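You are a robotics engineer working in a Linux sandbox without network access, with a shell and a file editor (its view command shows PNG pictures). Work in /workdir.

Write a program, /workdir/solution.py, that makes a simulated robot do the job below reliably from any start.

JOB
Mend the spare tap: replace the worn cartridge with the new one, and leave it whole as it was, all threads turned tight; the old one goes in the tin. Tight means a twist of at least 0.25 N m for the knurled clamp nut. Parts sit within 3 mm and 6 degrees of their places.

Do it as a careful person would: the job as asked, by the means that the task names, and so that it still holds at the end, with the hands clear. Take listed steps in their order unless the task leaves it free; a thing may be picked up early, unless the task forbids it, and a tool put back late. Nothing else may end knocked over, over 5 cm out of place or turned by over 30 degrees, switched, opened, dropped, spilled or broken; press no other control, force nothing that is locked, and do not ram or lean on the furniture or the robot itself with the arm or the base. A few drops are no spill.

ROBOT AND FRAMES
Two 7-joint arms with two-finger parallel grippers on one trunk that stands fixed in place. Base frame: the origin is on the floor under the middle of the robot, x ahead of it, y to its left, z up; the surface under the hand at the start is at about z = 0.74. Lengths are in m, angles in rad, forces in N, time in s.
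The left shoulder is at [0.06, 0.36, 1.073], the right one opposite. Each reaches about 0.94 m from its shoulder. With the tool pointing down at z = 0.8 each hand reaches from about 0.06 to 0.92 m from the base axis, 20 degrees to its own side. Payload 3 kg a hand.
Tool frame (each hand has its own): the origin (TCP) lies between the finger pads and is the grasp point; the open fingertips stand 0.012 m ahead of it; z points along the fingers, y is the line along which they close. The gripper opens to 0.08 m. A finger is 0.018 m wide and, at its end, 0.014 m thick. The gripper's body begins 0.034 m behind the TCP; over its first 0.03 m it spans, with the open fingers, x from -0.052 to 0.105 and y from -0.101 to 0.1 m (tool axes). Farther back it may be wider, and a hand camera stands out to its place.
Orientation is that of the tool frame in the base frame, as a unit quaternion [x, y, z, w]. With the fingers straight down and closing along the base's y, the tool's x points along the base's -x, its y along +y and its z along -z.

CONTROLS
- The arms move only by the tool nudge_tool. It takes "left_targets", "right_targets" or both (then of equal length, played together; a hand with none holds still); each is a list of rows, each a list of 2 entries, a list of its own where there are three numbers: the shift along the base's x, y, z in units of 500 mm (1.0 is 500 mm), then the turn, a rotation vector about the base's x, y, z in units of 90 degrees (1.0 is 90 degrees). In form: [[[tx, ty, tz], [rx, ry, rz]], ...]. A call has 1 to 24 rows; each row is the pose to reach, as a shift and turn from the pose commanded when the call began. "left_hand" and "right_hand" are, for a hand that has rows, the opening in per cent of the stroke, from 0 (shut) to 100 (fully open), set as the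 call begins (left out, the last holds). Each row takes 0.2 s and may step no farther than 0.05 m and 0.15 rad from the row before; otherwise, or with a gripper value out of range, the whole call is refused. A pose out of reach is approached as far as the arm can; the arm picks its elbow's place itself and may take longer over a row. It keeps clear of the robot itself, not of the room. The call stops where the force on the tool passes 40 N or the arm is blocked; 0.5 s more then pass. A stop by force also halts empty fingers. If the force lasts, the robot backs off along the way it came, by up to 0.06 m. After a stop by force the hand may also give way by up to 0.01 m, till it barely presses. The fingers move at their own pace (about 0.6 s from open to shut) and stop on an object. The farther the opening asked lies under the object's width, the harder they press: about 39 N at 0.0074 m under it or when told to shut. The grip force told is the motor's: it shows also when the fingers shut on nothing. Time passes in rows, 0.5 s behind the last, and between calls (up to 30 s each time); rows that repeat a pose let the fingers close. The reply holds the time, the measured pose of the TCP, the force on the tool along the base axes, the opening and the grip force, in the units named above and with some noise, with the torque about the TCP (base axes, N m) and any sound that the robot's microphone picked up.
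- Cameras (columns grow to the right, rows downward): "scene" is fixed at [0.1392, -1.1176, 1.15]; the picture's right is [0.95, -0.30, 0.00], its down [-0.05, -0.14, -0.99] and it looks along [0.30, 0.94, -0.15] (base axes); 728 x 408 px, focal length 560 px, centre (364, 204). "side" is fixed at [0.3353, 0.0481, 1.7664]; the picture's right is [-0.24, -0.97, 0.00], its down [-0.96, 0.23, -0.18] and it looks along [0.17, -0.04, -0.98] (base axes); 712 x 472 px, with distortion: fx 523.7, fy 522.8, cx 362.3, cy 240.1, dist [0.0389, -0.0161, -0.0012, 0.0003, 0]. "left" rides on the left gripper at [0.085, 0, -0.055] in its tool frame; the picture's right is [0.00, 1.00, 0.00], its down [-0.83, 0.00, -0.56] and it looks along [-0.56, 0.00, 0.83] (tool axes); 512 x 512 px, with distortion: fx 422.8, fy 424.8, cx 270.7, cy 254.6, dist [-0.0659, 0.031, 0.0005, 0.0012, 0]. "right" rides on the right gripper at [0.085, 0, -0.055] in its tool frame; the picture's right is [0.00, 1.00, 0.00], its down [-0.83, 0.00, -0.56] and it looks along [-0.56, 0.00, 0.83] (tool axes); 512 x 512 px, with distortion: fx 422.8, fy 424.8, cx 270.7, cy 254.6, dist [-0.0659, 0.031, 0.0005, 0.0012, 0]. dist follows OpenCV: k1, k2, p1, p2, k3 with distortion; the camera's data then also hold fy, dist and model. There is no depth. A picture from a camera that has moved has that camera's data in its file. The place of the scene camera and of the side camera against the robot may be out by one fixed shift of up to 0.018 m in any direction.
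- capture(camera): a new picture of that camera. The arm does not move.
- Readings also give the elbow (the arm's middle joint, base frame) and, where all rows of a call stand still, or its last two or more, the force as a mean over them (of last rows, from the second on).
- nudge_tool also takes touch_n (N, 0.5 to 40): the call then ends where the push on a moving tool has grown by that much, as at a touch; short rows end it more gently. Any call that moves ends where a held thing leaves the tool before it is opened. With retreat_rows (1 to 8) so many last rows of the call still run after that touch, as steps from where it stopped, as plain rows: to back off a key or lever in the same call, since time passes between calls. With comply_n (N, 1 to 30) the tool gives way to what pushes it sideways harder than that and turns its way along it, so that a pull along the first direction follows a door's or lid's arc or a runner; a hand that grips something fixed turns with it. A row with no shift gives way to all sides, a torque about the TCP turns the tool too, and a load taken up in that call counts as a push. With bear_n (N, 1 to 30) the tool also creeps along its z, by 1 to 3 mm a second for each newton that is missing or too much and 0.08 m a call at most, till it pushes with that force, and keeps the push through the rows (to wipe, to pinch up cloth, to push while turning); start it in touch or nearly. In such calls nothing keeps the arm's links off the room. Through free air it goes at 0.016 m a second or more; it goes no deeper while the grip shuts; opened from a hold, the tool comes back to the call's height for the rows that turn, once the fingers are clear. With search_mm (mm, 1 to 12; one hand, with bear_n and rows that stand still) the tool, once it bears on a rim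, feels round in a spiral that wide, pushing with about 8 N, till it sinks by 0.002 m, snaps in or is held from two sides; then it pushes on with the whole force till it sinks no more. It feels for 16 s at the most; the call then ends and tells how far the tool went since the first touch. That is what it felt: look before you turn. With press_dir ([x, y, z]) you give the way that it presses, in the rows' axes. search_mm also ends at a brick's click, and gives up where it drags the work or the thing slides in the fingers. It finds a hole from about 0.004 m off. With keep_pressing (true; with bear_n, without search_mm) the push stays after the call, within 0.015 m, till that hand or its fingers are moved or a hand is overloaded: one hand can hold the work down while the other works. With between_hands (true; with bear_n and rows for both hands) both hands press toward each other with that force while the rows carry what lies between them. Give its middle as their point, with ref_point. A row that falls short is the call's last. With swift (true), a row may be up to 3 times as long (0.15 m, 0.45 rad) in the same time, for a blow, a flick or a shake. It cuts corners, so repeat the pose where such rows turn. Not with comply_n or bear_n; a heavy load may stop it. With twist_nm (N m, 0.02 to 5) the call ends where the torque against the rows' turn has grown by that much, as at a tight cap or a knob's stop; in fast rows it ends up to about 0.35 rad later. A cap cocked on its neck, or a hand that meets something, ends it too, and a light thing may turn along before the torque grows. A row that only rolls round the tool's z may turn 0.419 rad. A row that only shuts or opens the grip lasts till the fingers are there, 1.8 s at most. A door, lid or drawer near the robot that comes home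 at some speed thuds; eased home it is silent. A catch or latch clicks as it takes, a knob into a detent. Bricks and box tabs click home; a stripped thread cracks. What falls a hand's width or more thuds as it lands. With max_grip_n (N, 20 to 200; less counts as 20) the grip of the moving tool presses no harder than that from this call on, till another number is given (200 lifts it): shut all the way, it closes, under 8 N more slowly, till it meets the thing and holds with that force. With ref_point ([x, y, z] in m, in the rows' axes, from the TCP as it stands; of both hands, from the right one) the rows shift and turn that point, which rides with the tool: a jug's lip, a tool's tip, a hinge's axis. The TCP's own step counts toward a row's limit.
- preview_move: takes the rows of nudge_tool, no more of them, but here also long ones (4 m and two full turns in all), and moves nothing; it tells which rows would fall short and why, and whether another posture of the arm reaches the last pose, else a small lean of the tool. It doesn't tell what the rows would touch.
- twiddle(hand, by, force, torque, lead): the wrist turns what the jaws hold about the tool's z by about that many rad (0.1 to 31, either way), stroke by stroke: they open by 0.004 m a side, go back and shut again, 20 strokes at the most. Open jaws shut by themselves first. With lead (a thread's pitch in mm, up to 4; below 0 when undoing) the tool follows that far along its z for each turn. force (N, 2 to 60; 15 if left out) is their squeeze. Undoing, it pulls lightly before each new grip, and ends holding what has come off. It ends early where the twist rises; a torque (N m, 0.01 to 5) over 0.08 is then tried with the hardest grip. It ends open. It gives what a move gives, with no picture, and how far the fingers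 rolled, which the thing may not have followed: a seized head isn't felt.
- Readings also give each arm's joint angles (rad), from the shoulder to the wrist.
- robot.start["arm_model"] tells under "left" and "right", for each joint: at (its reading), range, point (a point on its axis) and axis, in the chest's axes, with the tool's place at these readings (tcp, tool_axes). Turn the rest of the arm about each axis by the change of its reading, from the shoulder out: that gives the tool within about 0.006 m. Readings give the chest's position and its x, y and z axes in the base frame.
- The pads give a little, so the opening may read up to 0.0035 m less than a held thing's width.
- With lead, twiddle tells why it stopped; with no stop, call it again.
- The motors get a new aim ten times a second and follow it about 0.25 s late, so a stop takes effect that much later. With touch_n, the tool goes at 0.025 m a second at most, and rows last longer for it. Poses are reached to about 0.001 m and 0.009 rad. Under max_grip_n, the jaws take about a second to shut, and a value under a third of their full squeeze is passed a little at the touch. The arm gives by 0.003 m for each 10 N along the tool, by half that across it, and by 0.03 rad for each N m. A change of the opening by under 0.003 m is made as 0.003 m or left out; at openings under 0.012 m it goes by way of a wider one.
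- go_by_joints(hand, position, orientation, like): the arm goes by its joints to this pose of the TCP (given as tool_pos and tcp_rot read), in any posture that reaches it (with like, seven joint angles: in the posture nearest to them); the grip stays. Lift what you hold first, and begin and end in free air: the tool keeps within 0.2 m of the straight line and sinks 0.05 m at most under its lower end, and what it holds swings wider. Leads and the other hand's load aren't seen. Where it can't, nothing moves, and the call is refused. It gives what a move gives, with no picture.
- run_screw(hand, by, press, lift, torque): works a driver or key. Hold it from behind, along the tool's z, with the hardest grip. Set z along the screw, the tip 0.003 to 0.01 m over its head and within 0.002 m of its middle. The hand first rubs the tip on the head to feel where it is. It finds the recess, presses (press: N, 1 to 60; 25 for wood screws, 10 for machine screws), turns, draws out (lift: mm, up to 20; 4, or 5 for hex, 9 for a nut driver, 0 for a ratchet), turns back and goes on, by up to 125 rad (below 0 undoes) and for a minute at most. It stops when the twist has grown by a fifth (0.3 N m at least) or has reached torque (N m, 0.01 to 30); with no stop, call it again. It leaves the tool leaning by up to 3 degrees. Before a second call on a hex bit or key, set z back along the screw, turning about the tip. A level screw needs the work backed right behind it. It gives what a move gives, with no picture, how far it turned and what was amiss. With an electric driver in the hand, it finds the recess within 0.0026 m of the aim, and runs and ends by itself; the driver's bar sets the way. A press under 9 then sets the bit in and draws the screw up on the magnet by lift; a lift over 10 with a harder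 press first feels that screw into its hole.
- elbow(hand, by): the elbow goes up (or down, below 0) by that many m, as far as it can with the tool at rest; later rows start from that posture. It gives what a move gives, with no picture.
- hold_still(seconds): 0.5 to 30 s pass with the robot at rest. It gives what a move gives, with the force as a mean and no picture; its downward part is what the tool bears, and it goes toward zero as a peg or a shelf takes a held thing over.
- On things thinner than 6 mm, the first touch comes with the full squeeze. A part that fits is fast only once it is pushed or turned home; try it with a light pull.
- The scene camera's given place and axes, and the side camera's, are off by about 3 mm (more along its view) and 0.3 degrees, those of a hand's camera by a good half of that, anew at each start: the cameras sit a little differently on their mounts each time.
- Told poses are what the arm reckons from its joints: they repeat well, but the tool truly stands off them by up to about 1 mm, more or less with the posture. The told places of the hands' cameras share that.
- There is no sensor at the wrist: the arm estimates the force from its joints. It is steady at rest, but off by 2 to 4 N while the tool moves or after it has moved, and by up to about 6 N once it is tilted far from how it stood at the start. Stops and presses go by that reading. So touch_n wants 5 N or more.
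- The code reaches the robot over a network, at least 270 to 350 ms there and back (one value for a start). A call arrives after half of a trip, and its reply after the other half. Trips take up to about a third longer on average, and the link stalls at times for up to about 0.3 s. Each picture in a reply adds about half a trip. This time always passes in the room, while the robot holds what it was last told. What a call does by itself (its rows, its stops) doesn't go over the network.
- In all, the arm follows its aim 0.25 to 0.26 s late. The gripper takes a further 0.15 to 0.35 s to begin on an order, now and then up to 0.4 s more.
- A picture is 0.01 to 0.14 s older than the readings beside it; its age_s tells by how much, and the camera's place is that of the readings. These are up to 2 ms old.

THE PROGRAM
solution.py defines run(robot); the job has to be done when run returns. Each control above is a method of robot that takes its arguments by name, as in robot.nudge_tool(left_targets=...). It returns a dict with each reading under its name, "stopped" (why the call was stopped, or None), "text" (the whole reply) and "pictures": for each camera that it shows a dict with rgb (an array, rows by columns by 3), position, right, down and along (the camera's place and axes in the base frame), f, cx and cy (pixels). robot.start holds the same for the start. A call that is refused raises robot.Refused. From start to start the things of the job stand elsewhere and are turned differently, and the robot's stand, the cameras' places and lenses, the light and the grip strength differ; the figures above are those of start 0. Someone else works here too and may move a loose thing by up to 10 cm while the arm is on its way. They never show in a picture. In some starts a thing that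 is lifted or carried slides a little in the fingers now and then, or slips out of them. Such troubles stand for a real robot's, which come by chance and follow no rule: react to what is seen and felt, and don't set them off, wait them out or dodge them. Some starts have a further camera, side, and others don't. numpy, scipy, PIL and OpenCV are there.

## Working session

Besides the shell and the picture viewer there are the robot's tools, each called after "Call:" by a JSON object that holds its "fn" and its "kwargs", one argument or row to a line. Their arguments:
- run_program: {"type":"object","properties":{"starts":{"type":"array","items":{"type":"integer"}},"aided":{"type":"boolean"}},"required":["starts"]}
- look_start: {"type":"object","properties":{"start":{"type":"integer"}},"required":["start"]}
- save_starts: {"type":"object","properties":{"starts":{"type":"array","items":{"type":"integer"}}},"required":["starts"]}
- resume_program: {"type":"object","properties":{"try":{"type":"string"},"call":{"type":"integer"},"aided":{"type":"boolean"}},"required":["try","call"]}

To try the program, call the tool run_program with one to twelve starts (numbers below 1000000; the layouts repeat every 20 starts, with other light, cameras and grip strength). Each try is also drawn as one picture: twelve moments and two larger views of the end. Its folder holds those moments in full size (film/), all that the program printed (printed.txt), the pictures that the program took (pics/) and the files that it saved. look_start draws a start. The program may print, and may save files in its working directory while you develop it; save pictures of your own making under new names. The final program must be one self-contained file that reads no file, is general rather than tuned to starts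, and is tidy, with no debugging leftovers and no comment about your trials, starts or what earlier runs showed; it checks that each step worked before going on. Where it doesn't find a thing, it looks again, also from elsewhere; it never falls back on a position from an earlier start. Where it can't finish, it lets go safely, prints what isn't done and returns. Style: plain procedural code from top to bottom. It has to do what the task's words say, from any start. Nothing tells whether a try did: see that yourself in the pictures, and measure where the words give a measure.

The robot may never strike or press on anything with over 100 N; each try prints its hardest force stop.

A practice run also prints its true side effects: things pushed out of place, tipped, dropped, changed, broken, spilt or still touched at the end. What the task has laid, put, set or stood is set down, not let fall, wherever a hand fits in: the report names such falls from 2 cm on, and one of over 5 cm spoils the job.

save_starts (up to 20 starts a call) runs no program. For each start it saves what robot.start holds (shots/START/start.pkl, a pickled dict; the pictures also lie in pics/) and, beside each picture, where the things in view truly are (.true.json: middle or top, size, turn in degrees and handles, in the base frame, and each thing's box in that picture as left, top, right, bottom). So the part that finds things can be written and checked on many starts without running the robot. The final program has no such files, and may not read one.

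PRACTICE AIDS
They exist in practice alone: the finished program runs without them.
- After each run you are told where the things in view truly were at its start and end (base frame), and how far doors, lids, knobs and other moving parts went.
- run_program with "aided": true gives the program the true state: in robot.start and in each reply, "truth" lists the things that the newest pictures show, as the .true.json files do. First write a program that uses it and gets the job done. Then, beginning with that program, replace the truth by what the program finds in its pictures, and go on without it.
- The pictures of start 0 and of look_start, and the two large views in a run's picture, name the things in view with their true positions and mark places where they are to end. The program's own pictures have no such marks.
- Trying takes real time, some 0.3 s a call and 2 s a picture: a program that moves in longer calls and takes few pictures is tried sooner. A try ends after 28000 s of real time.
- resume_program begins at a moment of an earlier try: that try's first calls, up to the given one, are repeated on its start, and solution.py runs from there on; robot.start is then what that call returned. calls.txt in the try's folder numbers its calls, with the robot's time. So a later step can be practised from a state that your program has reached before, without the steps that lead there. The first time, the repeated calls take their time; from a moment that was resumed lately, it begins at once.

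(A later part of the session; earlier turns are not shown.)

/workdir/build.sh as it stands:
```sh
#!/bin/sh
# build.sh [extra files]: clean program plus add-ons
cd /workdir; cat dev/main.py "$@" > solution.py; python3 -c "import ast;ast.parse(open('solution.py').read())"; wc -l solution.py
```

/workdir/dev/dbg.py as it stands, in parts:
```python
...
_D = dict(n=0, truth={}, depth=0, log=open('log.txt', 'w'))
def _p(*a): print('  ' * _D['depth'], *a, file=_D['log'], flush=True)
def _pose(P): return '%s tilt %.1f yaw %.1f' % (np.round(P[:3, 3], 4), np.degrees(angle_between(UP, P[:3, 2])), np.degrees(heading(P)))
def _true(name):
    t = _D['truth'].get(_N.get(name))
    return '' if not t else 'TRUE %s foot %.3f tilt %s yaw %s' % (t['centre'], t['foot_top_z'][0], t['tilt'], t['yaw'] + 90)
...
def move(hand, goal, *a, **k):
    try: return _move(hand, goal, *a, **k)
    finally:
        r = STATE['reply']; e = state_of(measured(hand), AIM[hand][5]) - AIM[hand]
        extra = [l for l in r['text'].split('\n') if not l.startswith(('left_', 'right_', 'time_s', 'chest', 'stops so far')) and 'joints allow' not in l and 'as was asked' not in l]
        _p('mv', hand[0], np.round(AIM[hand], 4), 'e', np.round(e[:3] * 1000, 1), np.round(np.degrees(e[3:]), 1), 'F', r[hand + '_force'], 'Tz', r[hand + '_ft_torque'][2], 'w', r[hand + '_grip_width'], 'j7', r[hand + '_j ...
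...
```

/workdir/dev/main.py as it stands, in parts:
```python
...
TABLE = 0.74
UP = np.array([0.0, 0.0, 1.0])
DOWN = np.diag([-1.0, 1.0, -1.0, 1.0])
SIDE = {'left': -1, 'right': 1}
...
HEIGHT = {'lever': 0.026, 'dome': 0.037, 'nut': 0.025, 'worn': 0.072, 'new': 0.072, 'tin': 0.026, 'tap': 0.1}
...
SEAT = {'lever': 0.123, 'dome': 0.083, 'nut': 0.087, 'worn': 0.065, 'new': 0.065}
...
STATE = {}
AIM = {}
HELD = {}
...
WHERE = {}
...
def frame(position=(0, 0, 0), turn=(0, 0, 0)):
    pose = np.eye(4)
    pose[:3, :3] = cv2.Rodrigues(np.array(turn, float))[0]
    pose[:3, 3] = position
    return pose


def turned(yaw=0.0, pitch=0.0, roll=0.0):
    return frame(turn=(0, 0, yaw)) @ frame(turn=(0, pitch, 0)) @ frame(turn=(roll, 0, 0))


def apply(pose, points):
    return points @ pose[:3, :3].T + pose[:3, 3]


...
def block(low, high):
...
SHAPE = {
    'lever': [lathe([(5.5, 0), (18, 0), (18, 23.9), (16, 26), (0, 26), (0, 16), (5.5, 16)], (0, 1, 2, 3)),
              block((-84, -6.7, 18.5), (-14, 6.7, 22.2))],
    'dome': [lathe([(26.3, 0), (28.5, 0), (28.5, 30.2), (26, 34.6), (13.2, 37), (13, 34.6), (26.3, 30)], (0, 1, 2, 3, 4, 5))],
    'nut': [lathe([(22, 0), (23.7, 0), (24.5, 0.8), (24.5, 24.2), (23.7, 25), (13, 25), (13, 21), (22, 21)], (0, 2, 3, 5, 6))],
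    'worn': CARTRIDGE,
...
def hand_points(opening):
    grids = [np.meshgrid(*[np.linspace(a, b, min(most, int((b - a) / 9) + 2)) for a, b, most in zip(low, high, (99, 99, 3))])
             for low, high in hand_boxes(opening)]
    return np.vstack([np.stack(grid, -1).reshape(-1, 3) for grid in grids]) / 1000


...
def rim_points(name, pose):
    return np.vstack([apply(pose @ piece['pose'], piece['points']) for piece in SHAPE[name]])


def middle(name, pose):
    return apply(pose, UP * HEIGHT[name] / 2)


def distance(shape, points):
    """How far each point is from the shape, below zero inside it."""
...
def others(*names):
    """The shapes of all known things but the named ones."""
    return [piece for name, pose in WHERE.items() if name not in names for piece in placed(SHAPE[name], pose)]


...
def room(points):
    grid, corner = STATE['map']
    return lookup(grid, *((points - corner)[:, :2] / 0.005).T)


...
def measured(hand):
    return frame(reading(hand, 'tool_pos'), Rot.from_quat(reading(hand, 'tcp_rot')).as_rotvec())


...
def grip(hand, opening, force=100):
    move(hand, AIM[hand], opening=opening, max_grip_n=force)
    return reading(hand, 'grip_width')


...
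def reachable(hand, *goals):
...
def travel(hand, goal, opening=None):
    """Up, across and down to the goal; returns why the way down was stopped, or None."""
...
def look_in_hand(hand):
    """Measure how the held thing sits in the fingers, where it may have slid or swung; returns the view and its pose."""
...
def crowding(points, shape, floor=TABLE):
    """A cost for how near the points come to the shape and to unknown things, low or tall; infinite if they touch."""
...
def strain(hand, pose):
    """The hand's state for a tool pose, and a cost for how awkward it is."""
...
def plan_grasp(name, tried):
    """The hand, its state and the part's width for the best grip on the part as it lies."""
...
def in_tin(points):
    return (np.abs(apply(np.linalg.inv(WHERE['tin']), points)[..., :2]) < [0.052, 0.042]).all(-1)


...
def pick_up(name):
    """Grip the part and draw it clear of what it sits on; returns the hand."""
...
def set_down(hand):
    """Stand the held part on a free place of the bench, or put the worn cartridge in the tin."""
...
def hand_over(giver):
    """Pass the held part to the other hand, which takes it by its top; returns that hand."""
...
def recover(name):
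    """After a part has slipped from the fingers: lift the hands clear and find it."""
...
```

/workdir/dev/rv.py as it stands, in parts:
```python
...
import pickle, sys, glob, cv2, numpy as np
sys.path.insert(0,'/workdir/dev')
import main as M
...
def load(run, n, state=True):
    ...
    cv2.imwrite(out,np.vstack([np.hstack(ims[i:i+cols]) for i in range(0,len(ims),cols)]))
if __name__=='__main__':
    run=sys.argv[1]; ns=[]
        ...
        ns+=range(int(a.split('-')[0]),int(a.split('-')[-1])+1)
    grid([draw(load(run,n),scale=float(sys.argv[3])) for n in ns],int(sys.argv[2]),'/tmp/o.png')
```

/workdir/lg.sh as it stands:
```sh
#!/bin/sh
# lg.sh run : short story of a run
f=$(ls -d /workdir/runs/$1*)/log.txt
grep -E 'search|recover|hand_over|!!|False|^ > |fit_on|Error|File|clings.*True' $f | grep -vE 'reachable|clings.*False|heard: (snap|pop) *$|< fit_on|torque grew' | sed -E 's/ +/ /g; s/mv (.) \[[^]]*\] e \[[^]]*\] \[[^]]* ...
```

```bash
cd /workdir && cat > dev/scen.py <<'E'


# ======== scenario add-on (practice only): leave parts in odd poses before they are fitted
_fit_on, _lay = fit_on, lay_aside
def _rng():
    if 'rng' not in _D: _D['rng'] = np.random.default_rng(int(abs(sum(STATE['robot'].start['left_joint angles']) * 1e3 + STATE['robot'].start['right_tool_pos'][0] * 1e4)) + SALT)
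    return _D['rng']
def _spoil(name, mode):
    rng = _rng()
    _p('SPOIL', name, mode); print('spoil', name, mode)
    hand = pick_up(name)
    if mode == 'flip':
        flip = frame(UP * HEIGHT[name]) @ turned(0, 0, np.pi)
        HELD[hand]['grip'] = HELD[hand]['grip'] @ flip
        real = globals()['look_in_hand']
        globals()['look_in_hand'] = lambda h: (None, measured(h) @ HELD[h]['grip'])
        realfit = globals()['fit']; globals()['fit'] = lambda shape, pose, *a, **k: realfit(shape, pose @ flip, *a, **k) @ flip
        try: hand = hand_over(hand)
        finally: globals()['look_in_hand'] = real; globals()['fit'] = realfit
        HELD[hand]['grip'] = HELD[hand]['grip'] @ flip
        look_in_hand(hand)
        set_down(hand)
    else:
        tap = WHERE['tap'][:3, 3]
        for _ in range(200):
            spot = tap + [rng.uniform(-0.14, 0.09), rng.uniform(-0.16, 0.17), 0]
            a = rng.uniform(0, 2 * np.pi); lean = rng.uniform(0.9, 1.3)
            tool = frame(spot + UP * 0.085) @ turned(a, -lean) @ DOWN
            state, cost = strain(hand, tool)
            pts = np.vstack([hand_points(0.08), rim_points(name, HELD[hand]['grip'])])
            if cost < np.inf and distance(others(), apply(tool, pts)).min() > 0.012 and apply(tool, pts)[:, 2].min() > TABLE + 0.01 and room(apply(tool, pts)).min() > 0 \
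                    and distance(others(), middle(name, tool @ HELD[hand]['grip'])[None] * [1, 1, 0] + UP * (TABLE + 0.02)).min() > CLEAR and reachable(hand, state): break
        travel(hand, state)
        HELD.pop(hand); WHERE[name] = frame(spot)
        grip(hand, 0.08); move(hand, AIM[hand], rest=6)
        recover(name)
    _p('SPOILED', name, _pose(WHERE[name]), _true(name)); print('spoiled', name, _pose(WHERE[name]), _true(name))
def fit_on(name):
    mode = _rng().choice(MODES[name])
    if mode:
        try: _spoil(name, mode)
        except Dropped as lost: recover(*lost.args)
    _fit_on(name)
def lay_aside(name):
    if name == 'worn' and 'worn' not in _D:
        _D['worn'] = 1
        mode = _rng().choice(MODES[name])
        if mode:
            try: _spoil(name, mode)
            except Dropped as lost: recover(*lost.args)
    _lay(name)
SALT = 0
CLEAR = 0.03
MODES = {'worn': ['drop'], 'new': ['drop'], 'nut': ['flip', 'drop'], 'dome': ['flip', 'drop'], 'lever': ['flip', 'drop']}
E
./build.sh dev/dbg.py dev/scen.py
```

```text
1512 solution.py
```

Call:
{"fn": "run_program", "kwargs": {
  "starts": [36,0,1,2],
  "aided": true
}}

```text
start 36: the program ran to its end; ended at 1462 s after 820 calls; force stops 1, the hardest at 60 N; side effects: none; picture: runs/027_start36/film.png
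truly, at the start (base frame, m): new cartridge middle [0.53, 0.227, 0.776], turned -164.0 degrees; dome cover middle [0.483, 0.05, 0.842], turned -90.0 degrees; spare tap lever middle [0.45, 0.05, 0.876], turned -90.0 degrees; scrap tray top [0.548, -0.085, 0.744], turned -90.0 degrees; filter housing middle [0.573, 0.34, 0.798], turned -90.0 degrees; swivel spout middle [0.43, 0.332, 0.825], turned -90.0 degrees; filter housing middle [0.573, 0.43, 0.798], turned -90.0 degrees; filter housing middle [0.573, 0.52, 0.798], turned -90.0 degrees; spout holder middle [0.448, 0.332, 0.751], turned -90.0 degrees; brown pizza box lid flap middle [0.635, -0.281, 0.741], turned to 0.0 degrees (shut 90.0, open 0.0); leaflet middle [0.766, 0.56, 0.873], turned -90.0 degrees; leaflet middle [0.747, 0.106, 0.873], turned -87.0 degrees; tin middle [0.548, -0.085, 0.753], turned -90.0 degrees; brown pizza box lid middle [0.635, -0.393, 0.741], turned to 0.0 degrees (shut 90.0, open 0.0); filter base middle [0.453, 0.56, 0.763], turned -90.0 degrees; carbon cartridge middle [0.573, 0.637, 0.795], turned -90.0 degrees
truly, at the end (base frame, m): new cartridge middle [0.483, 0.05, 0.841], turned -118.0 degrees; knurled clamp nut middle [0.483, 0.05, 0.839], turned -40.0 degrees; dome cover middle [0.483, 0.05, 0.843], turned -121.0 degrees; spare tap lever middle [0.369, 0.091, 0.753], turned -112.0 degrees; worn cartridge middle [0.548, -0.087, 0.762], turned 90.0 degrees; scrap tray top [0.548, -0.085, 0.744], turned -90.0 degrees; swivel spout middle [0.43, 0.332, 0.825], turned -90.0 degrees; centring ring middle [0.333, 0.422, 0.746], turned -90.0 degrees; centring ring middle [0.333, 0.344, 0.746], turned -90.0 degrees; filter housing middle [0.573, 0.43, 0.798], turned -90.0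 degrees; centring ring middle [0.333, 0.5, 0.746], turned -90.0 degrees; filter housing middle [0.573, 0.34, 0.798], turned -90.0 degrees; spout holder middle [0.448, 0.332, 0.751], turned -90.0 degrees; filter housing middle [0.573, 0.52, 0.798], turned -90.0 degrees; filter base middle [0.453, 0.56, 0.763], turned -90.0 degrees; brown pizza box left lid wing middle [0.528, -0.39, 0.741], turned to 0.0 degrees (shut 90.0, open 0.0)
truly, parts that move: brown pizza box lid flap turns from 90 (shut) to 0 (open) degrees: 0 at the start, 0 to 0 on the way, 0 at the end; brown pizza box lid turns from 90 (shut) to 0 (open) degrees: 0 at the start, 0 to 0 on the way, 0 at the end; brown pizza box left lid wing turns from 90 (shut) to 0 (open) degrees: 0 at the start, 0 to 0 on the way, 0 at the end; brown pizza box right lid wing turns from 90 (shut) to 0 (open) degrees: 0 at the start, 0 to 0 on the way, 0 at the end; brown pizza box left side turns from 90 (shut) to 0 (open) degrees: 0 at the start, 0 to 0 on the way, 0 at the end; brown pizza box left back ear turns from 90 (shut) to 0 (open) degrees: 0 at the start, 0 to 0 on the way, 0 at the end; brown pizza box back wall turns from 90 (shut) to 0 (open) degrees: -0 at the start, -0 to -0 on the way, -0 at the end
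spoil worn drop
spoiled worn [0.313  0.1847 0.7581] tilt 90.9 yaw 151.8 TRUE [0.342, 0.165, 0.758] foot 0.733 tilt 90 yaw 147.0
spoil new drop
spoiled new [0.6304 0.2843 0.7585] tilt 91.5 yaw 90.6 TRUE [0.631, 0.249, 0.757] foot 0.734 tilt 90 yaw -88.0
spoil nut drop
spoiled nut [0.4846 0.2097 0.765 ] tilt 180.0 yaw -180.0 TRUE [0.484, 0.21, 0.753] foot 0.740 tilt 180 yaw 65.0
spoil dome flip
spoiled dome [ 0.3557 -0.0305  0.7768] tilt 180.0 yaw -179.8 TRUE [0.356, -0.03, 0.759] foot 0.740 tilt 179 yaw 1.0
spoil lever drop
spoiled lever [0.3942 0.1167 0.7578] tilt 90.3 yaw 67.1 TRUE [0.369, 0.091, 0.753] foot 0.729 tilt 90 yaw -22.0
Stopped: there is no room to grip the lever where it lies. Not done: fit the lever, see that the worn cartridge is in the tin.

start 0: the program ran to its end; ended at 542 s after 298 calls; force stops 0; side effects: none; picture: runs/027_start0/film.png
truly, at the start (base frame, m): new cartridge middle [0.429, -0.037, 0.776], turned -151.0 degrees; dome cover middle [0.533, -0.05, 0.842], turned -90.0 degrees; spare tap lever middle [0.5, -0.05, 0.876], turned -90.0 degrees; scrap tray top [0.642, 0.069, 0.744], turned -91.0 degrees; swivel spout middle [0.48, 0.232, 0.825], turned -90.0 degrees; filter housing middle [0.623, 0.24, 0.798], turned -90.0 degrees; filter housing middle [0.623, 0.33, 0.798], turned -90.0 degrees; spout holder middle [0.498, 0.232, 0.751], turned -90.0 degrees; filter housing middle [0.623, 0.42, 0.798], turned -90.0 degrees; brown pizza box lid flap middle [0.685, -0.381, 0.741], turned to 0.0 degrees (shut 90.0, open 0.0); leaflet middle [0.851, -0.04, 0.873], turned -89.0 degrees; centring ring middle [0.383, 0.244, 0.746], turned -90.0 degrees; tin middle [0.642, 0.069, 0.753], turned -91.0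 degrees; centring ring middle [0.383, 0.322, 0.746], turned -90.0 degrees
truly, at the end (base frame, m): new cartridge middle [0.186, -0.089, 0.063], turned 170.0 degrees; knurled clamp nut middle [0.614, -0.178, 0.753], turned 177.0 degrees; dome cover middle [0.473, 0.091, 0.759], turned -73.0 degrees; spare tap lever middle [0.482, -0.207, 0.753], turned 59.0 degrees; worn cartridge middle [0.643, 0.074, 0.762], turned 75.0 degrees; scrap tray top [0.642, 0.071, 0.744], turned -91.0 degrees; swivel spout middle [0.48, 0.232, 0.825], turned -90.0 degrees; centring ring middle [0.383, 0.4, 0.746], turned -90.0 degrees; centring ring middle [0.383, 0.322, 0.746], turned -90.0 degrees; housing seal middle [0.383, 0.501, 0.743], turned -90.0 degrees; filter base middle [0.503, 0.46, 0.763], turned -90.0 degrees; centring ring middle [0.383, 0.244, 0.746], turned -90.0 degrees; filter housing middle [0.623, 0.42, 0.798], turned -90.0 degrees; filter housing middle [0.623, 0.33, 0.798], turned -90.0 degrees; housing seal middle [0.383, 0.588, 0.743], turned -90.0 degrees; spout holder middle [0.498, 0.232, 0.751], turned -90.0 degrees
truly, parts that move: brown pizza box lid flap turns from 90 (shut) to 0 (open) degrees: 0 at the start, 0 to 0 on the way, 0 at the end; brown pizza box left lid wing turns from 90 (shut) to 0 (open) degrees: 0 at the start, 0 to 0 on the way, 0 at the end; brown pizza box left back ear turns from 90 (shut) to 0 (open) degrees: 0 at the start, 0 to 0 on the way, 0 at the end; brown pizza box lid turns from 90 (shut) to 0 (open) degrees: 0 at the start, 0 to 0 on the way, 0 at the end; brown pizza box right lid wing turns from 90 (shut) to 0 (open) degrees: 0 at the start, 0 to 0 on the way, 0 at the end
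spoil worn drop
spoiled worn [ 0.3854 -0.1924  0.7578] tilt 90.5 yaw -135.3 TRUE [0.418, -0.177, 0.758] foot 0.733 tilt 90 yaw 206.0
spoil new drop
Stopped: the new cartridge was not found. Not done: fit the new cartridge, fit the clamp nut, fit the dome cover, fit the lever, see that the worn cartridge is in the tin.

start 1: the program ran to its end; ended at 322 s after 168 calls; force stops 1, the hardest at 41 N; side effects: none; picture: runs/027_start1/film.png
truly, at the start (base frame, m): new cartridge middle [0.664, 0.03, 0.776], turned 111.0 degrees; dome cover middle [0.583, -0.05, 0.842], turned -90.0 degrees; spare tap lever middle [0.55, -0.05, 0.876], turned -90.0 degrees; scrap tray top [0.514, 0.106, 0.744], turned -175.0 degrees; swivel spout middle [0.531, 0.232, 0.825], turned -90.0 degrees; filter housing middle [0.673, 0.24, 0.798], turned -90.0 degrees; centring ring middle [0.433, 0.244, 0.746], turned -90.0 degrees; spout holder middle [0.548, 0.232, 0.751], turned -90.0 degrees; tin middle [0.514, 0.106, 0.753], turned -175.0 degrees; filter housing middle [0.673, 0.33, 0.798], turned -90.0 degrees; centring ring middle [0.433, 0.322, 0.746], turned -90.0 degrees; brown pizza box lid flap middle [0.735, -0.381, 0.741], turned to 0.0 degrees (shut 90.0, open 0.0); brown pizza box left lid wing middle [0.628, -0.49, 0.741], turned to 0.0 degrees (shut 90.0, open 0.0); centring ring middle [0.433, 0.4, 0.746], turned -90.0 degrees; filter housing middle [0.673, 0.42, 0.798], turned -90.0 degrees
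truly, at the end (base frame, m): new cartridge middle [0.664, 0.03, 0.776], turned 111.0 degrees; knurled clamp nut middle [0.475, -0.05, 0.753], turned 169.0 degrees; dome cover middle [0.585, -0.174, 0.759], turned -97.0 degrees; spare tap lever middle [0.474, -0.163, 0.753], turned -145.0 degrees; worn cartridge middle [0.543, -0.158, 0.758], turned -54.0 degrees; scrap tray top [0.514, 0.106, 0.744], turned -175.0 degrees; centring ring middle [0.433, 0.4, 0.746], turned -90.0 degrees; centring ring middle [0.433, 0.322, 0.746], turned -90.0 degrees; swivel spout middle [0.531, 0.232, 0.825], turned -90.0 degrees; housing seal middle [0.433, 0.501, 0.743], turned -90.0 degrees; centring ring middle [0.433, 0.244, 0.746], turned -90.0 degrees; filter base middle [0.553, 0.46, 0.763], turned -90.0 degrees; housing seal middle [0.433, 0.588, 0.743], turned -90.0 degrees; filter housing middle [0.673, 0.42, 0.798], turned -90.0 degrees; spout holder middle [0.548, 0.232, 0.751], turned -90.0 degrees; filter housing middle [0.673, 0.33, 0.798], turned -90.0 degrees
truly, parts that move: brown pizza box lid flap turns from 90 (shut) to 0 (open) degrees: 0 at the start, 0 to 0 on the way, 0 at the end; brown pizza box left lid wing turns from 90 (shut) to 0 (open) degrees: 0 at the start, 0 to 0 on the way, 0 at the end; brown pizza box lid turns from 90 (shut) to 0 (open) degrees: 0 at the start, 0 to 0 on the way, 0 at the end
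spoil worn drop
spoiled worn [ 0.5146 -0.179   0.758 ] tilt 90.8 yaw -162.7 TRUE [0.543, -0.158, 0.758] foot 0.733 tilt 90 yaw 36.0
Stopped: there is no room to grip the worn cartridge where it lies. Not done: put the worn cartridge in the tin, fit the new cartridge, fit the clamp nut, fit the dome cover, fit the lever, see that the worn cartridge is in the tin.

start 2: the program ran to its end; ended at 294 s after 165 calls; force stops 0; side effects: st worn was dropped, not set down; picture: runs/027_start2/film.png
truly, at the start (base frame, m): new cartridge middle [0.535, 0.18, 0.776], turned 178.0 degrees; dome cover middle [0.483, 0.05, 0.842], turned -90.0 degrees; spare tap lever middle [0.45, 0.05, 0.876], turned -90.0 degrees; scrap tray top [0.548, -0.085, 0.744], turned -90.0 degrees; swivel spout middle [0.431, 0.332, 0.825], turned -90.0 degrees; filter housing middle [0.573, 0.34, 0.798], turned -90.0 degrees; filter housing middle [0.573, 0.43, 0.798], turned -90.0 degrees; spout holder middle [0.448, 0.332, 0.751], turned -90.0 degrees; tin middle [0.548, -0.085, 0.753], turned -90.0 degrees; brown pizza box lid flap middle [0.635, -0.281, 0.741], turned to 0.0 degrees (shut 90.0, open 0.0); centring ring middle [0.333, 0.344, 0.746], turned -90.0 degrees; brown pizza box left lid wing middle [0.528, -0.39, 0.741], turned to 0.0 degrees (shut 90.0, open 0.0); filter housing middle [0.573, 0.52, 0.798], turned -90.0 degrees; centring ring middle [0.333, 0.422, 0.746], turned -90.0 degrees; brown pizza box lid middle [0.635, -0.393, 0.741], turned to 0.0 degrees (shut 90.0, open 0.0); centring ring middle [0.333, 0.5, 0.746], turned -90.0 degrees
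truly, at the end (base frame, m): new cartridge middle [0.535, 0.18, 0.776], turned 178.0 degrees; knurled clamp nut middle [0.405, -0.091, 0.753], turned -90.0 degrees; dome cover middle [0.343, 0.079, 0.759], turned -62.0 degrees; spare tap lever middle [0.387, 0.22, 0.753], turned -150.0 degrees; worn cartridge middle [0.393, 0.022, 0.758], turned -133.0 degrees; scrap tray top [0.548, -0.085, 0.744], turned -90.0 degrees; swivel spout middle [0.431, 0.332, 0.825], turned -90.0 degrees; centring ring middle [0.333, 0.422, 0.746], turned -90.0 degrees; centring ring middle [0.333, 0.344, 0.746], turned -90.0 degrees; filter housing middle [0.573, 0.43, 0.798], turned -90.0 degrees; centring ring middle [0.333, 0.5, 0.746], turned -90.0 degrees; filter housing middle [0.573, 0.34, 0.798], turned -90.0 degrees; spout holder middle [0.448, 0.332, 0.751], turned -90.0 degrees; filter housing middle [0.573, 0.52, 0.798], turned -90.0 degrees; filter base middle [0.453, 0.56, 0.763], turned -90.0 degrees; brown pizza box left lid wing middle [0.528, -0.39, 0.741], turned to 0.0 degrees (shut 90.0, open 0.0)
truly, parts that move: brown pizza box lid flap turns from 90 (shut) to 0 (open) degrees: 0 at the start, 0 to 0 on the way, 0 at the end; brown pizza box left lid wing turns from 90 (shut) to 0 (open) degrees: 0 at the start, 0 to 0 on the way, 0 at the end; brown pizza box lid turns from 90 (shut) to 0 (open) degrees: 0 at the start, 0 to 0 on the way, 0 at the end; brown pizza box right lid wing turns from 90 (shut) to 0 (open) degrees: 0 at the start, 0 to 0 on the way, 0 at the end; brown pizza box left back ear turns from 90 (shut) to 0 (open) degrees: 0 at the start, 0 to 0 on the way, 0 at the end; brown pizza box left side turns from 90 (shut) to 0 (open) degrees: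 0 at the start, 0 to 0 on the way, 0 at the end; brown pizza box back wall turns from 90 (shut) to 0 (open) degrees: -0 at the start, -0 to -0 on the way, -0 at the end
spoil worn drop
spoiled worn [ 0.4188 -0.0027  0.7586] tilt 91.6 yaw -44.0 TRUE [0.393, 0.022, 0.758] foot 0.733 tilt 90 yaw -43.0
Stopped: there is no room to grip the worn cartridge where it lies. Not done: put the worn cartridge in the tin, fit the new cartridge, fit the clamp nut, fit the dome cover, fit the lever, see that the worn cartridge is in the tin.
```

```bash
cd /workdir && for f in runs/02[3-6]*/log.txt; do grep -E -B1 "!! Dropped in (pick_up|set_down|put_on|hand_over)" $f | grep mv | sed -E 's/ +/ /g' | cut -c1-75 | sed "s|^|$(echo $f | cut -c6-17) |"; grep -A60 "> recover" $f | grep "< search" | sed -E 's/ +/ /g' | cut -c1-150; grep "> recover" $f; done 2>/dev/null | head -60
```

```text
024_start6/l  mv r [ 0.6307 -0.0128 0.954 0.0044 0.004 1.4789] e [0. 0. 0.] [0. 0. 0.] F
 < search -> None [ 0.63 -0.013 0.7396] tilt 0.0 yaw 0.0 TRUE [0.63, -0.013, 0.776] foot 0.740 tilt 0 yaw -39.0 cpu 4.0
   > recover new t=281
025_start23/  mv r [ 0.5506 -0.1343 1.0104 -0.0025 -0.0014 -0.5593] e [0. 0. 0.] [0. 0. 
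025_start29/  mv l [ 0.5084 0.2066 0.8459 -0.0012 -0.0038 -0.5904] e [0. 0. 0.] [0. 0. 0
025_start29/  mv l [ 0.3526 0.0917 0.7957 -0.0011 -0.0017 -1.1144] e [0. 0. 0.] [0. 0. 0
 < search -> None [0.5083 0.2067 0.7396] tilt 0.0 yaw -0.0 TRUE [0.508, 0.205, 0.776] foot 0.740 tilt 0 yaw 202.0 cpu 2.8
 < search -> None [0.351 0.0935 0.74 ] tilt 0.0 yaw 0.0 TRUE [0.351, 0.092, 0.759] foot 0.740 tilt 0 yaw -3.0 cpu 3.4
   > recover new t=284
   > recover dome t=1004
026_start37/  mv l [ 0.4241 0.1494 0.9049 0.0045 -0.0003 -1.0428] e [0. 0. 0.] [0. 0. 0.
 < search -> None [0.4668 0.1737 0.74 ] tilt 0.0 yaw -0.0 TRUE [0.468, 0.174, 0.753] foot 0.740 tilt 0 yaw -49.0 cpu 2.1
   > recover nut t=572
```

```bash
cd /workdir && ./lg.sh 027_start36 200 90 | grep -vE "^ (>|<) search" | head -70
```

```text
 > survey t=0
 > lay_aside lever t=54
 > lay_aside dome t=95
 > lay_aside nut t=133
 > pick_up worn t=227
 > recover worn t=262
 mv l F [-1.4, 1.9, -0.3] Tz 0.16 w 0.0799 j7 -3.018 !! stopped in row 5 (left hand): the force on the tool passed its limit at 60 N (the readings are from after the 
 < recover -> None cpu 3.8
 > lay_aside worn t=290
 > pick_up new t=329
 > recover new t=371
 < recover -> None cpu 2.7
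 > fit_on new t=402
 > hand_over left t=424
 < hand_over -> right 
 > pick_up nut t=669
 = track nut -> False v98 merit 0.07 [ 0.3842 -0.0909 0.7403] tilt 0.1 yaw -95.2 TRUE [0.436, -0.078, 0.753] foot 0.740 tilt 0 yaw -31.0 
 > recover nut t=746
 < recover -> None cpu 2.9
 > fit_on nut t=779
 > hand_over left t=802
 < hand_over -> right 
 > pick_up dome t=1200
 > hand_over left t=1218
 < hand_over -> right 
 > set_down right t=1249
 > fit_on dome t=1278
 > hand_over right t=1298
 = look_in_hand right -> [v171, [ 0.4208 -0.0585 1.04 ] tilt 90.0 yaw -0.2] seen False merit [0.15, 0.07, 0.15, 0.14] grip [ -0.5 -0.2 -13.9] pitch 179.6 TRUE [0.421, -0.04, 1.04] foot 1.001 tilt 90 y
 < hand_over -> left 
 > pick_up lever t=1370
 > recover lever t=1413
 < recover -> None cpu 19.2
 > fit_on lever t=1450
 !! GiveUp in plan_grasp: there is no room to grip the lever where it lies
 !! GiveUp in reach_for: there is no room to grip the lever where it lies
 !! GiveUp in pick_up: there is no room to grip the lever where it lies
 !! GiveUp in fetch: there is no room to grip the lever where it lies
 !! GiveUp in fit_on: there is no room to grip the lever where it lies
 > withdraw t=1450
```

```bash
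cd /workdir && grep -B6 -A2 "at 60 N (the" runs/027_start36/log.txt | sed -E 's/ +/ /g' | cut -c1-170; grep -B3 -A2 "at 41 N (the" runs/027_start1/log.txt | sed -E 's/ +/ /g' | cut -c1-170; awk '/> fit_on nut/,/< fit_on/' runs/027_start36/log.txt | grep -vE "^ +mv|reachable|tap_seen" | sed -E 's/ +/ /g' | cut -c1-150 | grep -E "^ [<>]|offset" | head -80
```

```text
 mv l [ 0.4832 0.0499 0.9711 -0.0004 -0.0006 -0.9243] e [-0.4 -0.1 0.1] [ 0.1 0.1 -0. ] F [0.2, -1.3, -0.1] Tz -0.03 w 0.0092 j7 -0.279
 mv l [ 0.3453 0.1639 0.9711 0.5592 0.8636 -3.7162] e [-0.1 -0.1 0.1] [-0.1 0.1 0.2] F [0.2, -1.5, 1.9] Tz -0.06 w 0.0092 j7 -3.074
 mv l [ 0.3453 0.1639 0.825 0.5592 0.8636 -3.7162] e [-0.1 -0.2 -0.2] [-0.1 0.1 0.2] F [0.3, -0.3, 1.7] Tz 0.09 w 0.0092 j7 -3.03
 mv l [ 0.3453 0.1639 0.825 0.5592 0.8636 -3.7162] e [-0.1 -0.2 -0.2] [-0.1 0.1 0.2] F [0.4, -0.3, 2.4] Tz 0.1 w 0.0799 j7 -3.03
 mv l [ 0.3453 0.1639 0.825 0.5592 0.8636 -3.7162] e [-0.1 -0.2 -0.3] [-0.1 0.1 0.2] F [0.3, -0.3, 2.4] Tz 0.1 w 0.0799 j7 -3.03
 > recover worn t=262
 mv l [ 0.377 0.1444 0.8529 0.6004 0.9213 -3.7101] e [0. 0. 0.] [0. 0. 0.] F [-1.4, 1.9, -0.3] Tz 0.16 w 0.0799 j7 -3.018 !! stopped in row 5 (left hand): the force on th
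 mv l [ 0.377 0.1444 1.04 0.6004 0.9213 -3.7101] e [0.1 0.1 0.3] [-0.8 -0.9 -0. ] F [-2.4, -0.7, 0.7] Tz -0.32 w 0.0799 j7 -3.056
 mv l [ 0.377 0.1444 1.04 0.6004 0.9213 -3.7101] e [0. 0. 0.2] [-0.6 -0.9 -0.1] F [-2.1, -0.9, 0.8] Tz -0.33 w 0.0799 j7 -3.056
 mv r [ 0.5828 -0.0496 0.9729 0.0002 -0.0001 1.0349] e [ 0.7 -0.4 -0.9] [-0.1 0.2 -0.1] F [0.8, 1.0, -1.2] Tz 0.18 w 0.0093 j7 -0.375
 mv r [ 0.5643 -0.0788 0.9729 0.1445 1.142 3.0158] e [ 1.3 -0.2 -0.4] [-0.2 0.4 0.1] F [-1.1, -0.4, -3.9] Tz 0.21 w 0.0093 j7 -2.272
 mv r [ 0.5643 -0.0788 0.8494 0.1445 1.142 3.0158] e [ 0.7 -0.5 -0. ] [-0.1 0.4 0.1] F [-1.2, -0.5, 0.2] Tz 0.4 w 0.0093 j7 -2.382
 mv r [ 0.5652 -0.0808 0.8514 0.1409 1.1491 3.0293] e [0. 0. 0.] [0. 0. 0.] F [-1.9, 0.5, -4.2] Tz 0.26 w 0.0711 j7 -2.393 !! stopped in row 1 (right hand): the force on 
 mv r [ 0.5652 -0.0808 0.8514 0.1409 1.1491 3.0293] e [0. 0.1 0.3] [-0.1 0. 0. ] F [-2.0, 0.5, -4.2] Tz 0.25 w 0.0711 j7 -2.393
 > recover worn t=275
 > fit_on nut t=779
 > fetch nut t=779
 > pick_up nut t=779
 > reach_for nut t=779
 < reach_for -> left 
 < pick_up -> left 
 > hand_over left t=802
 < hand_over -> right 
 < fetch -> right cpu 1.1
 > put_on right t=832
 > let_go right t=848
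 < let_go -> None 
 < put_on -> True 
 > clamp t=853
 > screw_on t=853
 > reach_for nut t=853
 < reach_for -> left 
 > tighten left t=933
 < tighten -> True 
 < screw_on -> True cpu 1.3
 = cartridge_offset [v130, v131, v132, v133] -> [ 0.0006 -0.0004 -0. ] merit 0.64 off [ 0.61 -0.36] lat -0.55 
 > reach_for nut t=1002
 < reach_for -> left 
 > centre_cartridge t=1029
 = cartridge_offset [v136, v137, v138, v139] -> [ 0.0008 -0.0003 0. ] merit 0.66 off [ 0.79 -0.35] lat -0.6 
 > pinch_to_middle left -0.8589 t=1042
 = cartridge_offset [v140] -> [ 0.001 -0.0008 -0. ] merit 0.53 off [ 0.97 -0.76] lat 0.24 
 = cartridge_offset [v141] -> [ 0.001 -0.0011 -0. ] merit 0.56 off [ 0.98 -1.11] lat 0.02 
 < pinch_to_middle -> None 
 > pinch_to_middle left -2.4297 t=1069
 = cartridge_offset [v142] -> [ 0.0001 -0.0008 -0. ] merit 0.57 off [ 0.05 -0.8 ] lat 0.64 
 = cartridge_offset [v143] -> [ 0.0001 -0.0008 0. ] merit 0.56 off [ 0.07 -0.79] lat 0.65 
 = cartridge_offset [v144] -> [-0.0001 -0.0004 0. ] merit 0.57 off [-0.14 -0.44] lat 0.24 
 = cartridge_offset [v145] -> [-0.0004 -0.0002 0. ] merit 0.58 off [-0.38 -0.24] lat -0.07 
 < pinch_to_middle -> None 
 = cartridge_offset [v146, v147, v148, v149] -> [0.0002 0. 0. ] merit 0.67 off [0.15 0.02] lat -0.09 
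 < centre_cartridge -> True cpu 3.0
 > screw_on t=1130
 > reach_for nut t=1130
 < reach_for -> left 
 > tighten left t=1154
 < tighten -> True 
 < screw_on -> True cpu 1.1
 = cartridge_offset [v155, v156, v157, v158] -> [ 0.0001 -0. -0. ] merit 0.67 off [ 0.07 -0.01] lat -0.03 
 < clamp -> True cpu 7.5
 < fit_on -> None cpu 9.2
```

```bash
cd /workdir && cat > dev/mc.py <<'E'
"""Monte Carlo: how often is there a grip for a part in a random resting pose"""
import sys, pickle, collections; sys.path.insert(0,'/workdir/dev')
from rv import *
M.reachable=lambda *a:True; M.use=lambda h:h
RUNS=['026_start34','026_start35','026_start36','026_start37','026_start38','026_start39','026_start22','026_start23']
def scenes():
    out=[]
    for r in RUNS:
        import glob
        for n in range(30,60):
            load(r,n)
            if 'worn' in M.WHERE and M.WHERE['worn'][2,3]<0.76 and len(M.WHERE)==7:
                out.append((dict(M.WHERE),M.STATE['map'],dict(M.AIM))); break
    return out
try: S=pickle.load(open('/tmp/scenes.pkl','rb'))
except Exception: S=scenes(); pickle.dump(S,open('/tmp/scenes.pkl','wb'))
TILTS={'new':[(0,0),(90,0)],'worn':[(90,0)],'nut':[(0,0),(180,0),(90,0)],'dome':[(0,0),(180,0),(90,0)],'lever':[(0,0),(0,180),(-8,90)]}
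def sample(name,tilt,rng):
    W,m,A=S[rng.integers(len(S))]
    M.WHERE.clear(); M.WHERE.update(W); M.STATE['map']=m; M.AIM.update(A); M.HELD.clear()
    tap=W['tap']; M.WHERE.pop(name)
    order=['new','nut','dome','lever']
    if name=='worn': pass
    elif rng.random()<0.5 or name=='new':
        for k in order[:order.index(name)]: M.WHERE[k]=tap@M.frame(M.UP*M.SEAT[k])
    else:
        for k in ['worn']+order[1:order.index(name)]: M.WHERE[k]=tap@M.frame(M.UP*M.SEAT[k])
    while True:
        P=M.turned(rng.uniform(0,6.28),*np.radians(tilt))
        c=tap[:3,3]+[*rng.normal(0,0.075,2),0]
        P=M.frame(c-[*M.middle(name,P)[:2],M.rim_points(name,P)[:,2].min()])@P
        d=np.abs(c-tap[:3,3])[:2]
        if d.max()<0.048: P=M.frame(M.UP*0.0062)@P
        elif M.in_tin(c): P=M.frame(M.UP*0.004)@P
        pts=M.rim_points(name,P)
        pts=np.vstack([pts,pts*[1,1,0]+M.UP*0.765]) if M.in_tin(pts).any() else pts
        if M.distance(M.others(),pts).min()>0 and M.room(pts).min()>-0.005 and M.in_tin(pts).std()==0:
            M.WHERE[name]=P; return c-tap[:3,3]
def trial(fn,N=40,names=TILTS,seed=0):
    fails=[]
    for name in names:
        for tilt in TILTS[name]:
            rng=np.random.default_rng(seed); cnt=collections.Counter()
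            for i in range(N):
                c=sample(name,tilt,rng); r=fn(name); cnt[r]+=1
                if r=='none': fails.append((name,tilt,np.round(c[:2],3),bool(M.in_tin(c+M.WHERE['tap'][:3,3])),dict(M.WHERE)))
            print(name,tilt,dict(cnt),flush=True)
    return fails
def normal(name):
    try: M.plan_grasp(name,[]); return 'ok'
    except M.GiveUp: return 'none'
if __name__=='__main__':
    trial(normal)
E
time python3 dev/mc.py
```

```text
new (0, 0) {'ok': 40}
new (90, 0) {'none': 26, 'ok': 14}
worn (90, 0) {'none': 30, 'ok': 10}
nut (0, 0) {'ok': 30, 'none': 10}
nut (180, 0) {'ok': 30, 'none': 10}
nut (90, 0) {'none': 24, 'ok': 16}
dome (0, 0) {'ok': 35, 'none': 5}
dome (180, 0) {'ok': 36, 'none': 4}
dome (90, 0) {'none': 14, 'ok': 26}
lever (0, 0) {'none': 13, 'ok': 27}
lever (0, 180) {'none': 13, 'ok': 27}
lever (-8, 90) {'none': 40}
real	1m41.134s
user	1m40.765s
sys	0m0.900s
```

```bash
cd /workdir && cat > dev/mc2.py <<'E'
import sys; sys.path.insert(0,'/workdir/dev')
from mc import *
from main import *
def wall(low,high): return dict(block(low,high),points=np.zeros((0,3)),tangents=np.zeros((0,3)))
if len(SHAPE['tin'])==4:
    SHAPE['tin']+= [wall((-55,y-3.5,0),(55,y+3.5,20)) for y in (-44,44)]+[wall((x-3.5,-45,0),(x+3.5,45,20)) for x in (-54,54)]+[wall((-55,-45,0),(55,45,3))]
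TH=float(sys.argv[1]); ROLLS=eval(sys.argv[2]); PL=float(sys.argv[3])
def pinches(name):
    pose=WHERE[name]
    grid=np.mgrid[-85:30:2.5,-30:30:2.5,0:73:2.5].reshape(3,-1).T/1000
    solid=apply(pose,grid[np.abs(distance(SHAPE[name],grid))<0.0013])
    centre=middle(name,pose)
    axis=pose[:3,0] if name=='lever' else pose[:3,2]
    for yaw in np.radians(np.arange(0,360,15))+np.arctan2(axis[1],axis[0]):
      for lean in np.radians([-45,-30,-15,0,12,24]):
        for roll in np.radians(ROLLS):
          for rise in (0,0.006):
            tool=frame(centre+UP*rise)@turned(yaw,lean,roll)@DOWN
            for along in np.arange(-0.078,0.08,0.006):
                t=frame(along*np.array([np.cos(yaw),np.sin(yaw),0]))@tool
                x,y,z=((solid-t[:3,3])@t[:3,:3]).T
                pad=(np.abs(x)<0.008)&(np.abs(z)<0.011)
                if pad.sum()<10: continue
                near=(np.abs(x)<0.013)&(z<0.016)
                width=np.ptp(y[pad])
                if np.ptp(y[near])>width+TH or np.ptp(y[near])>0.075: continue
                yield t@frame((0,(y[near].max()+y[near].min())/2,0)),np.ptp(y[near])
def fn(name):
    r=normal(name)
    if r=='ok': return r
    shape=others()
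    for tool,width in pinches(name):
        if min(strain(h,tool)[1] for h in SIDE)==np.inf: continue
        pts=hand_points(min(0.08,width+PL))
        if all(crowding(apply(tool@frame(-UP*b),pts),shape)<np.inf for b in (0,0.025)): return 'pinch'
    return 'none'
if __name__=='__main__':
    fails=trial(fn,30)
    pickle.dump(fails,open('/tmp/fails%s.pkl'%sys.argv[4],'wb'))
E
(time python3 dev/mc2.py 0.005 [0] 0.009 a > /tmp/a.txt 2>&1) 2>/dev/null & (time python3 dev/mc2.py 0.012 [0] 0.009 b > /tmp/b.txt 2>&1) 2>/dev/null; wait; paste /tmp/a.txt /tmp/b.txt
```

```text
new (0, 0) {'ok': 30}	new (0, 0) {'ok': 30}
new (90, 0) {'pinch': 15, 'none': 5, 'ok': 10}	new (90, 0) {'pinch': 16, 'none': 4, 'ok': 10}
worn (90, 0) {'none': 6, 'ok': 8, 'pinch': 16}	worn (90, 0) {'pinch': 18, 'ok': 8, 'none': 4}
nut (0, 0) {'ok': 24, 'none': 4, 'pinch': 2}	nut (0, 0) {'ok': 24, 'none': 3, 'pinch': 3}
nut (180, 0) {'ok': 26, 'none': 3, 'pinch': 1}	nut (180, 0) {'ok': 26, 'none': 3, 'pinch': 1}
nut (90, 0) {'pinch': 18, 'ok': 11, 'none': 1}	nut (90, 0) {'pinch': 19, 'ok': 11}
dome (0, 0) {'ok': 23, 'none': 5, 'pinch': 2}	dome (0, 0) {'ok': 23, 'none': 4, 'pinch': 3}
dome (180, 0) {'ok': 27, 'none': 3}	dome (180, 0) {'ok': 27, 'none': 2, 'pinch': 1}
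dome (90, 0) {'pinch': 10, 'ok': 20}	dome (90, 0) {'pinch': 10, 'ok': 20}
lever (0, 0) {'pinch': 8, 'none': 1, 'ok': 21}	lever (0, 0) {'pinch': 8, 'none': 1, 'ok': 21}
lever (0, 180) {'pinch': 10, 'ok': 17, 'none': 3}	lever (0, 180) {'pinch': 10, 'ok': 17, 'none': 3}
lever (-8, 90) {'pinch': 26, 'none': 4}	lever (-8, 90) {'pinch': 26, 'none': 4}
```

```bash
cd /workdir && cat > dev/plotf.py <<'E'
import sys; sys.path.insert(0,'/workdir/dev')
from rv import *
F=pickle.load(open(sys.argv[1],'rb'))[:int(sys.argv[2]) if len(sys.argv)>2 else 99]
ims=[]
for name,tilt,c,tin,W in F:
    im=np.full((200,200,3),255,np.uint8); t=W['tap'][:3,3]
    px=lambda p:(int(100+(p[0]-t[0])*520),int(100-(p[1]-t[1])*520))
    cv2.line(im,px(t),px(t+[0.14,0,0]),(150,150,150),10)
    for n,P in W.items():
        for p in M.rim_points(n,P): cv2.circle(im,px(p),0,(0,0,255) if n==name else (0,0,0),-1)
    cv2.putText(im,'%s %s'%(name,tilt),(2,12),0,0.4,(200,0,0),1); im[0]=0; im[:,0]=0
    ims.append(im)
grid(ims,7,'/tmp/o.png')
E
python3 dev/plotf.py /tmp/failsa.pkl
```

```text
(no output)
```

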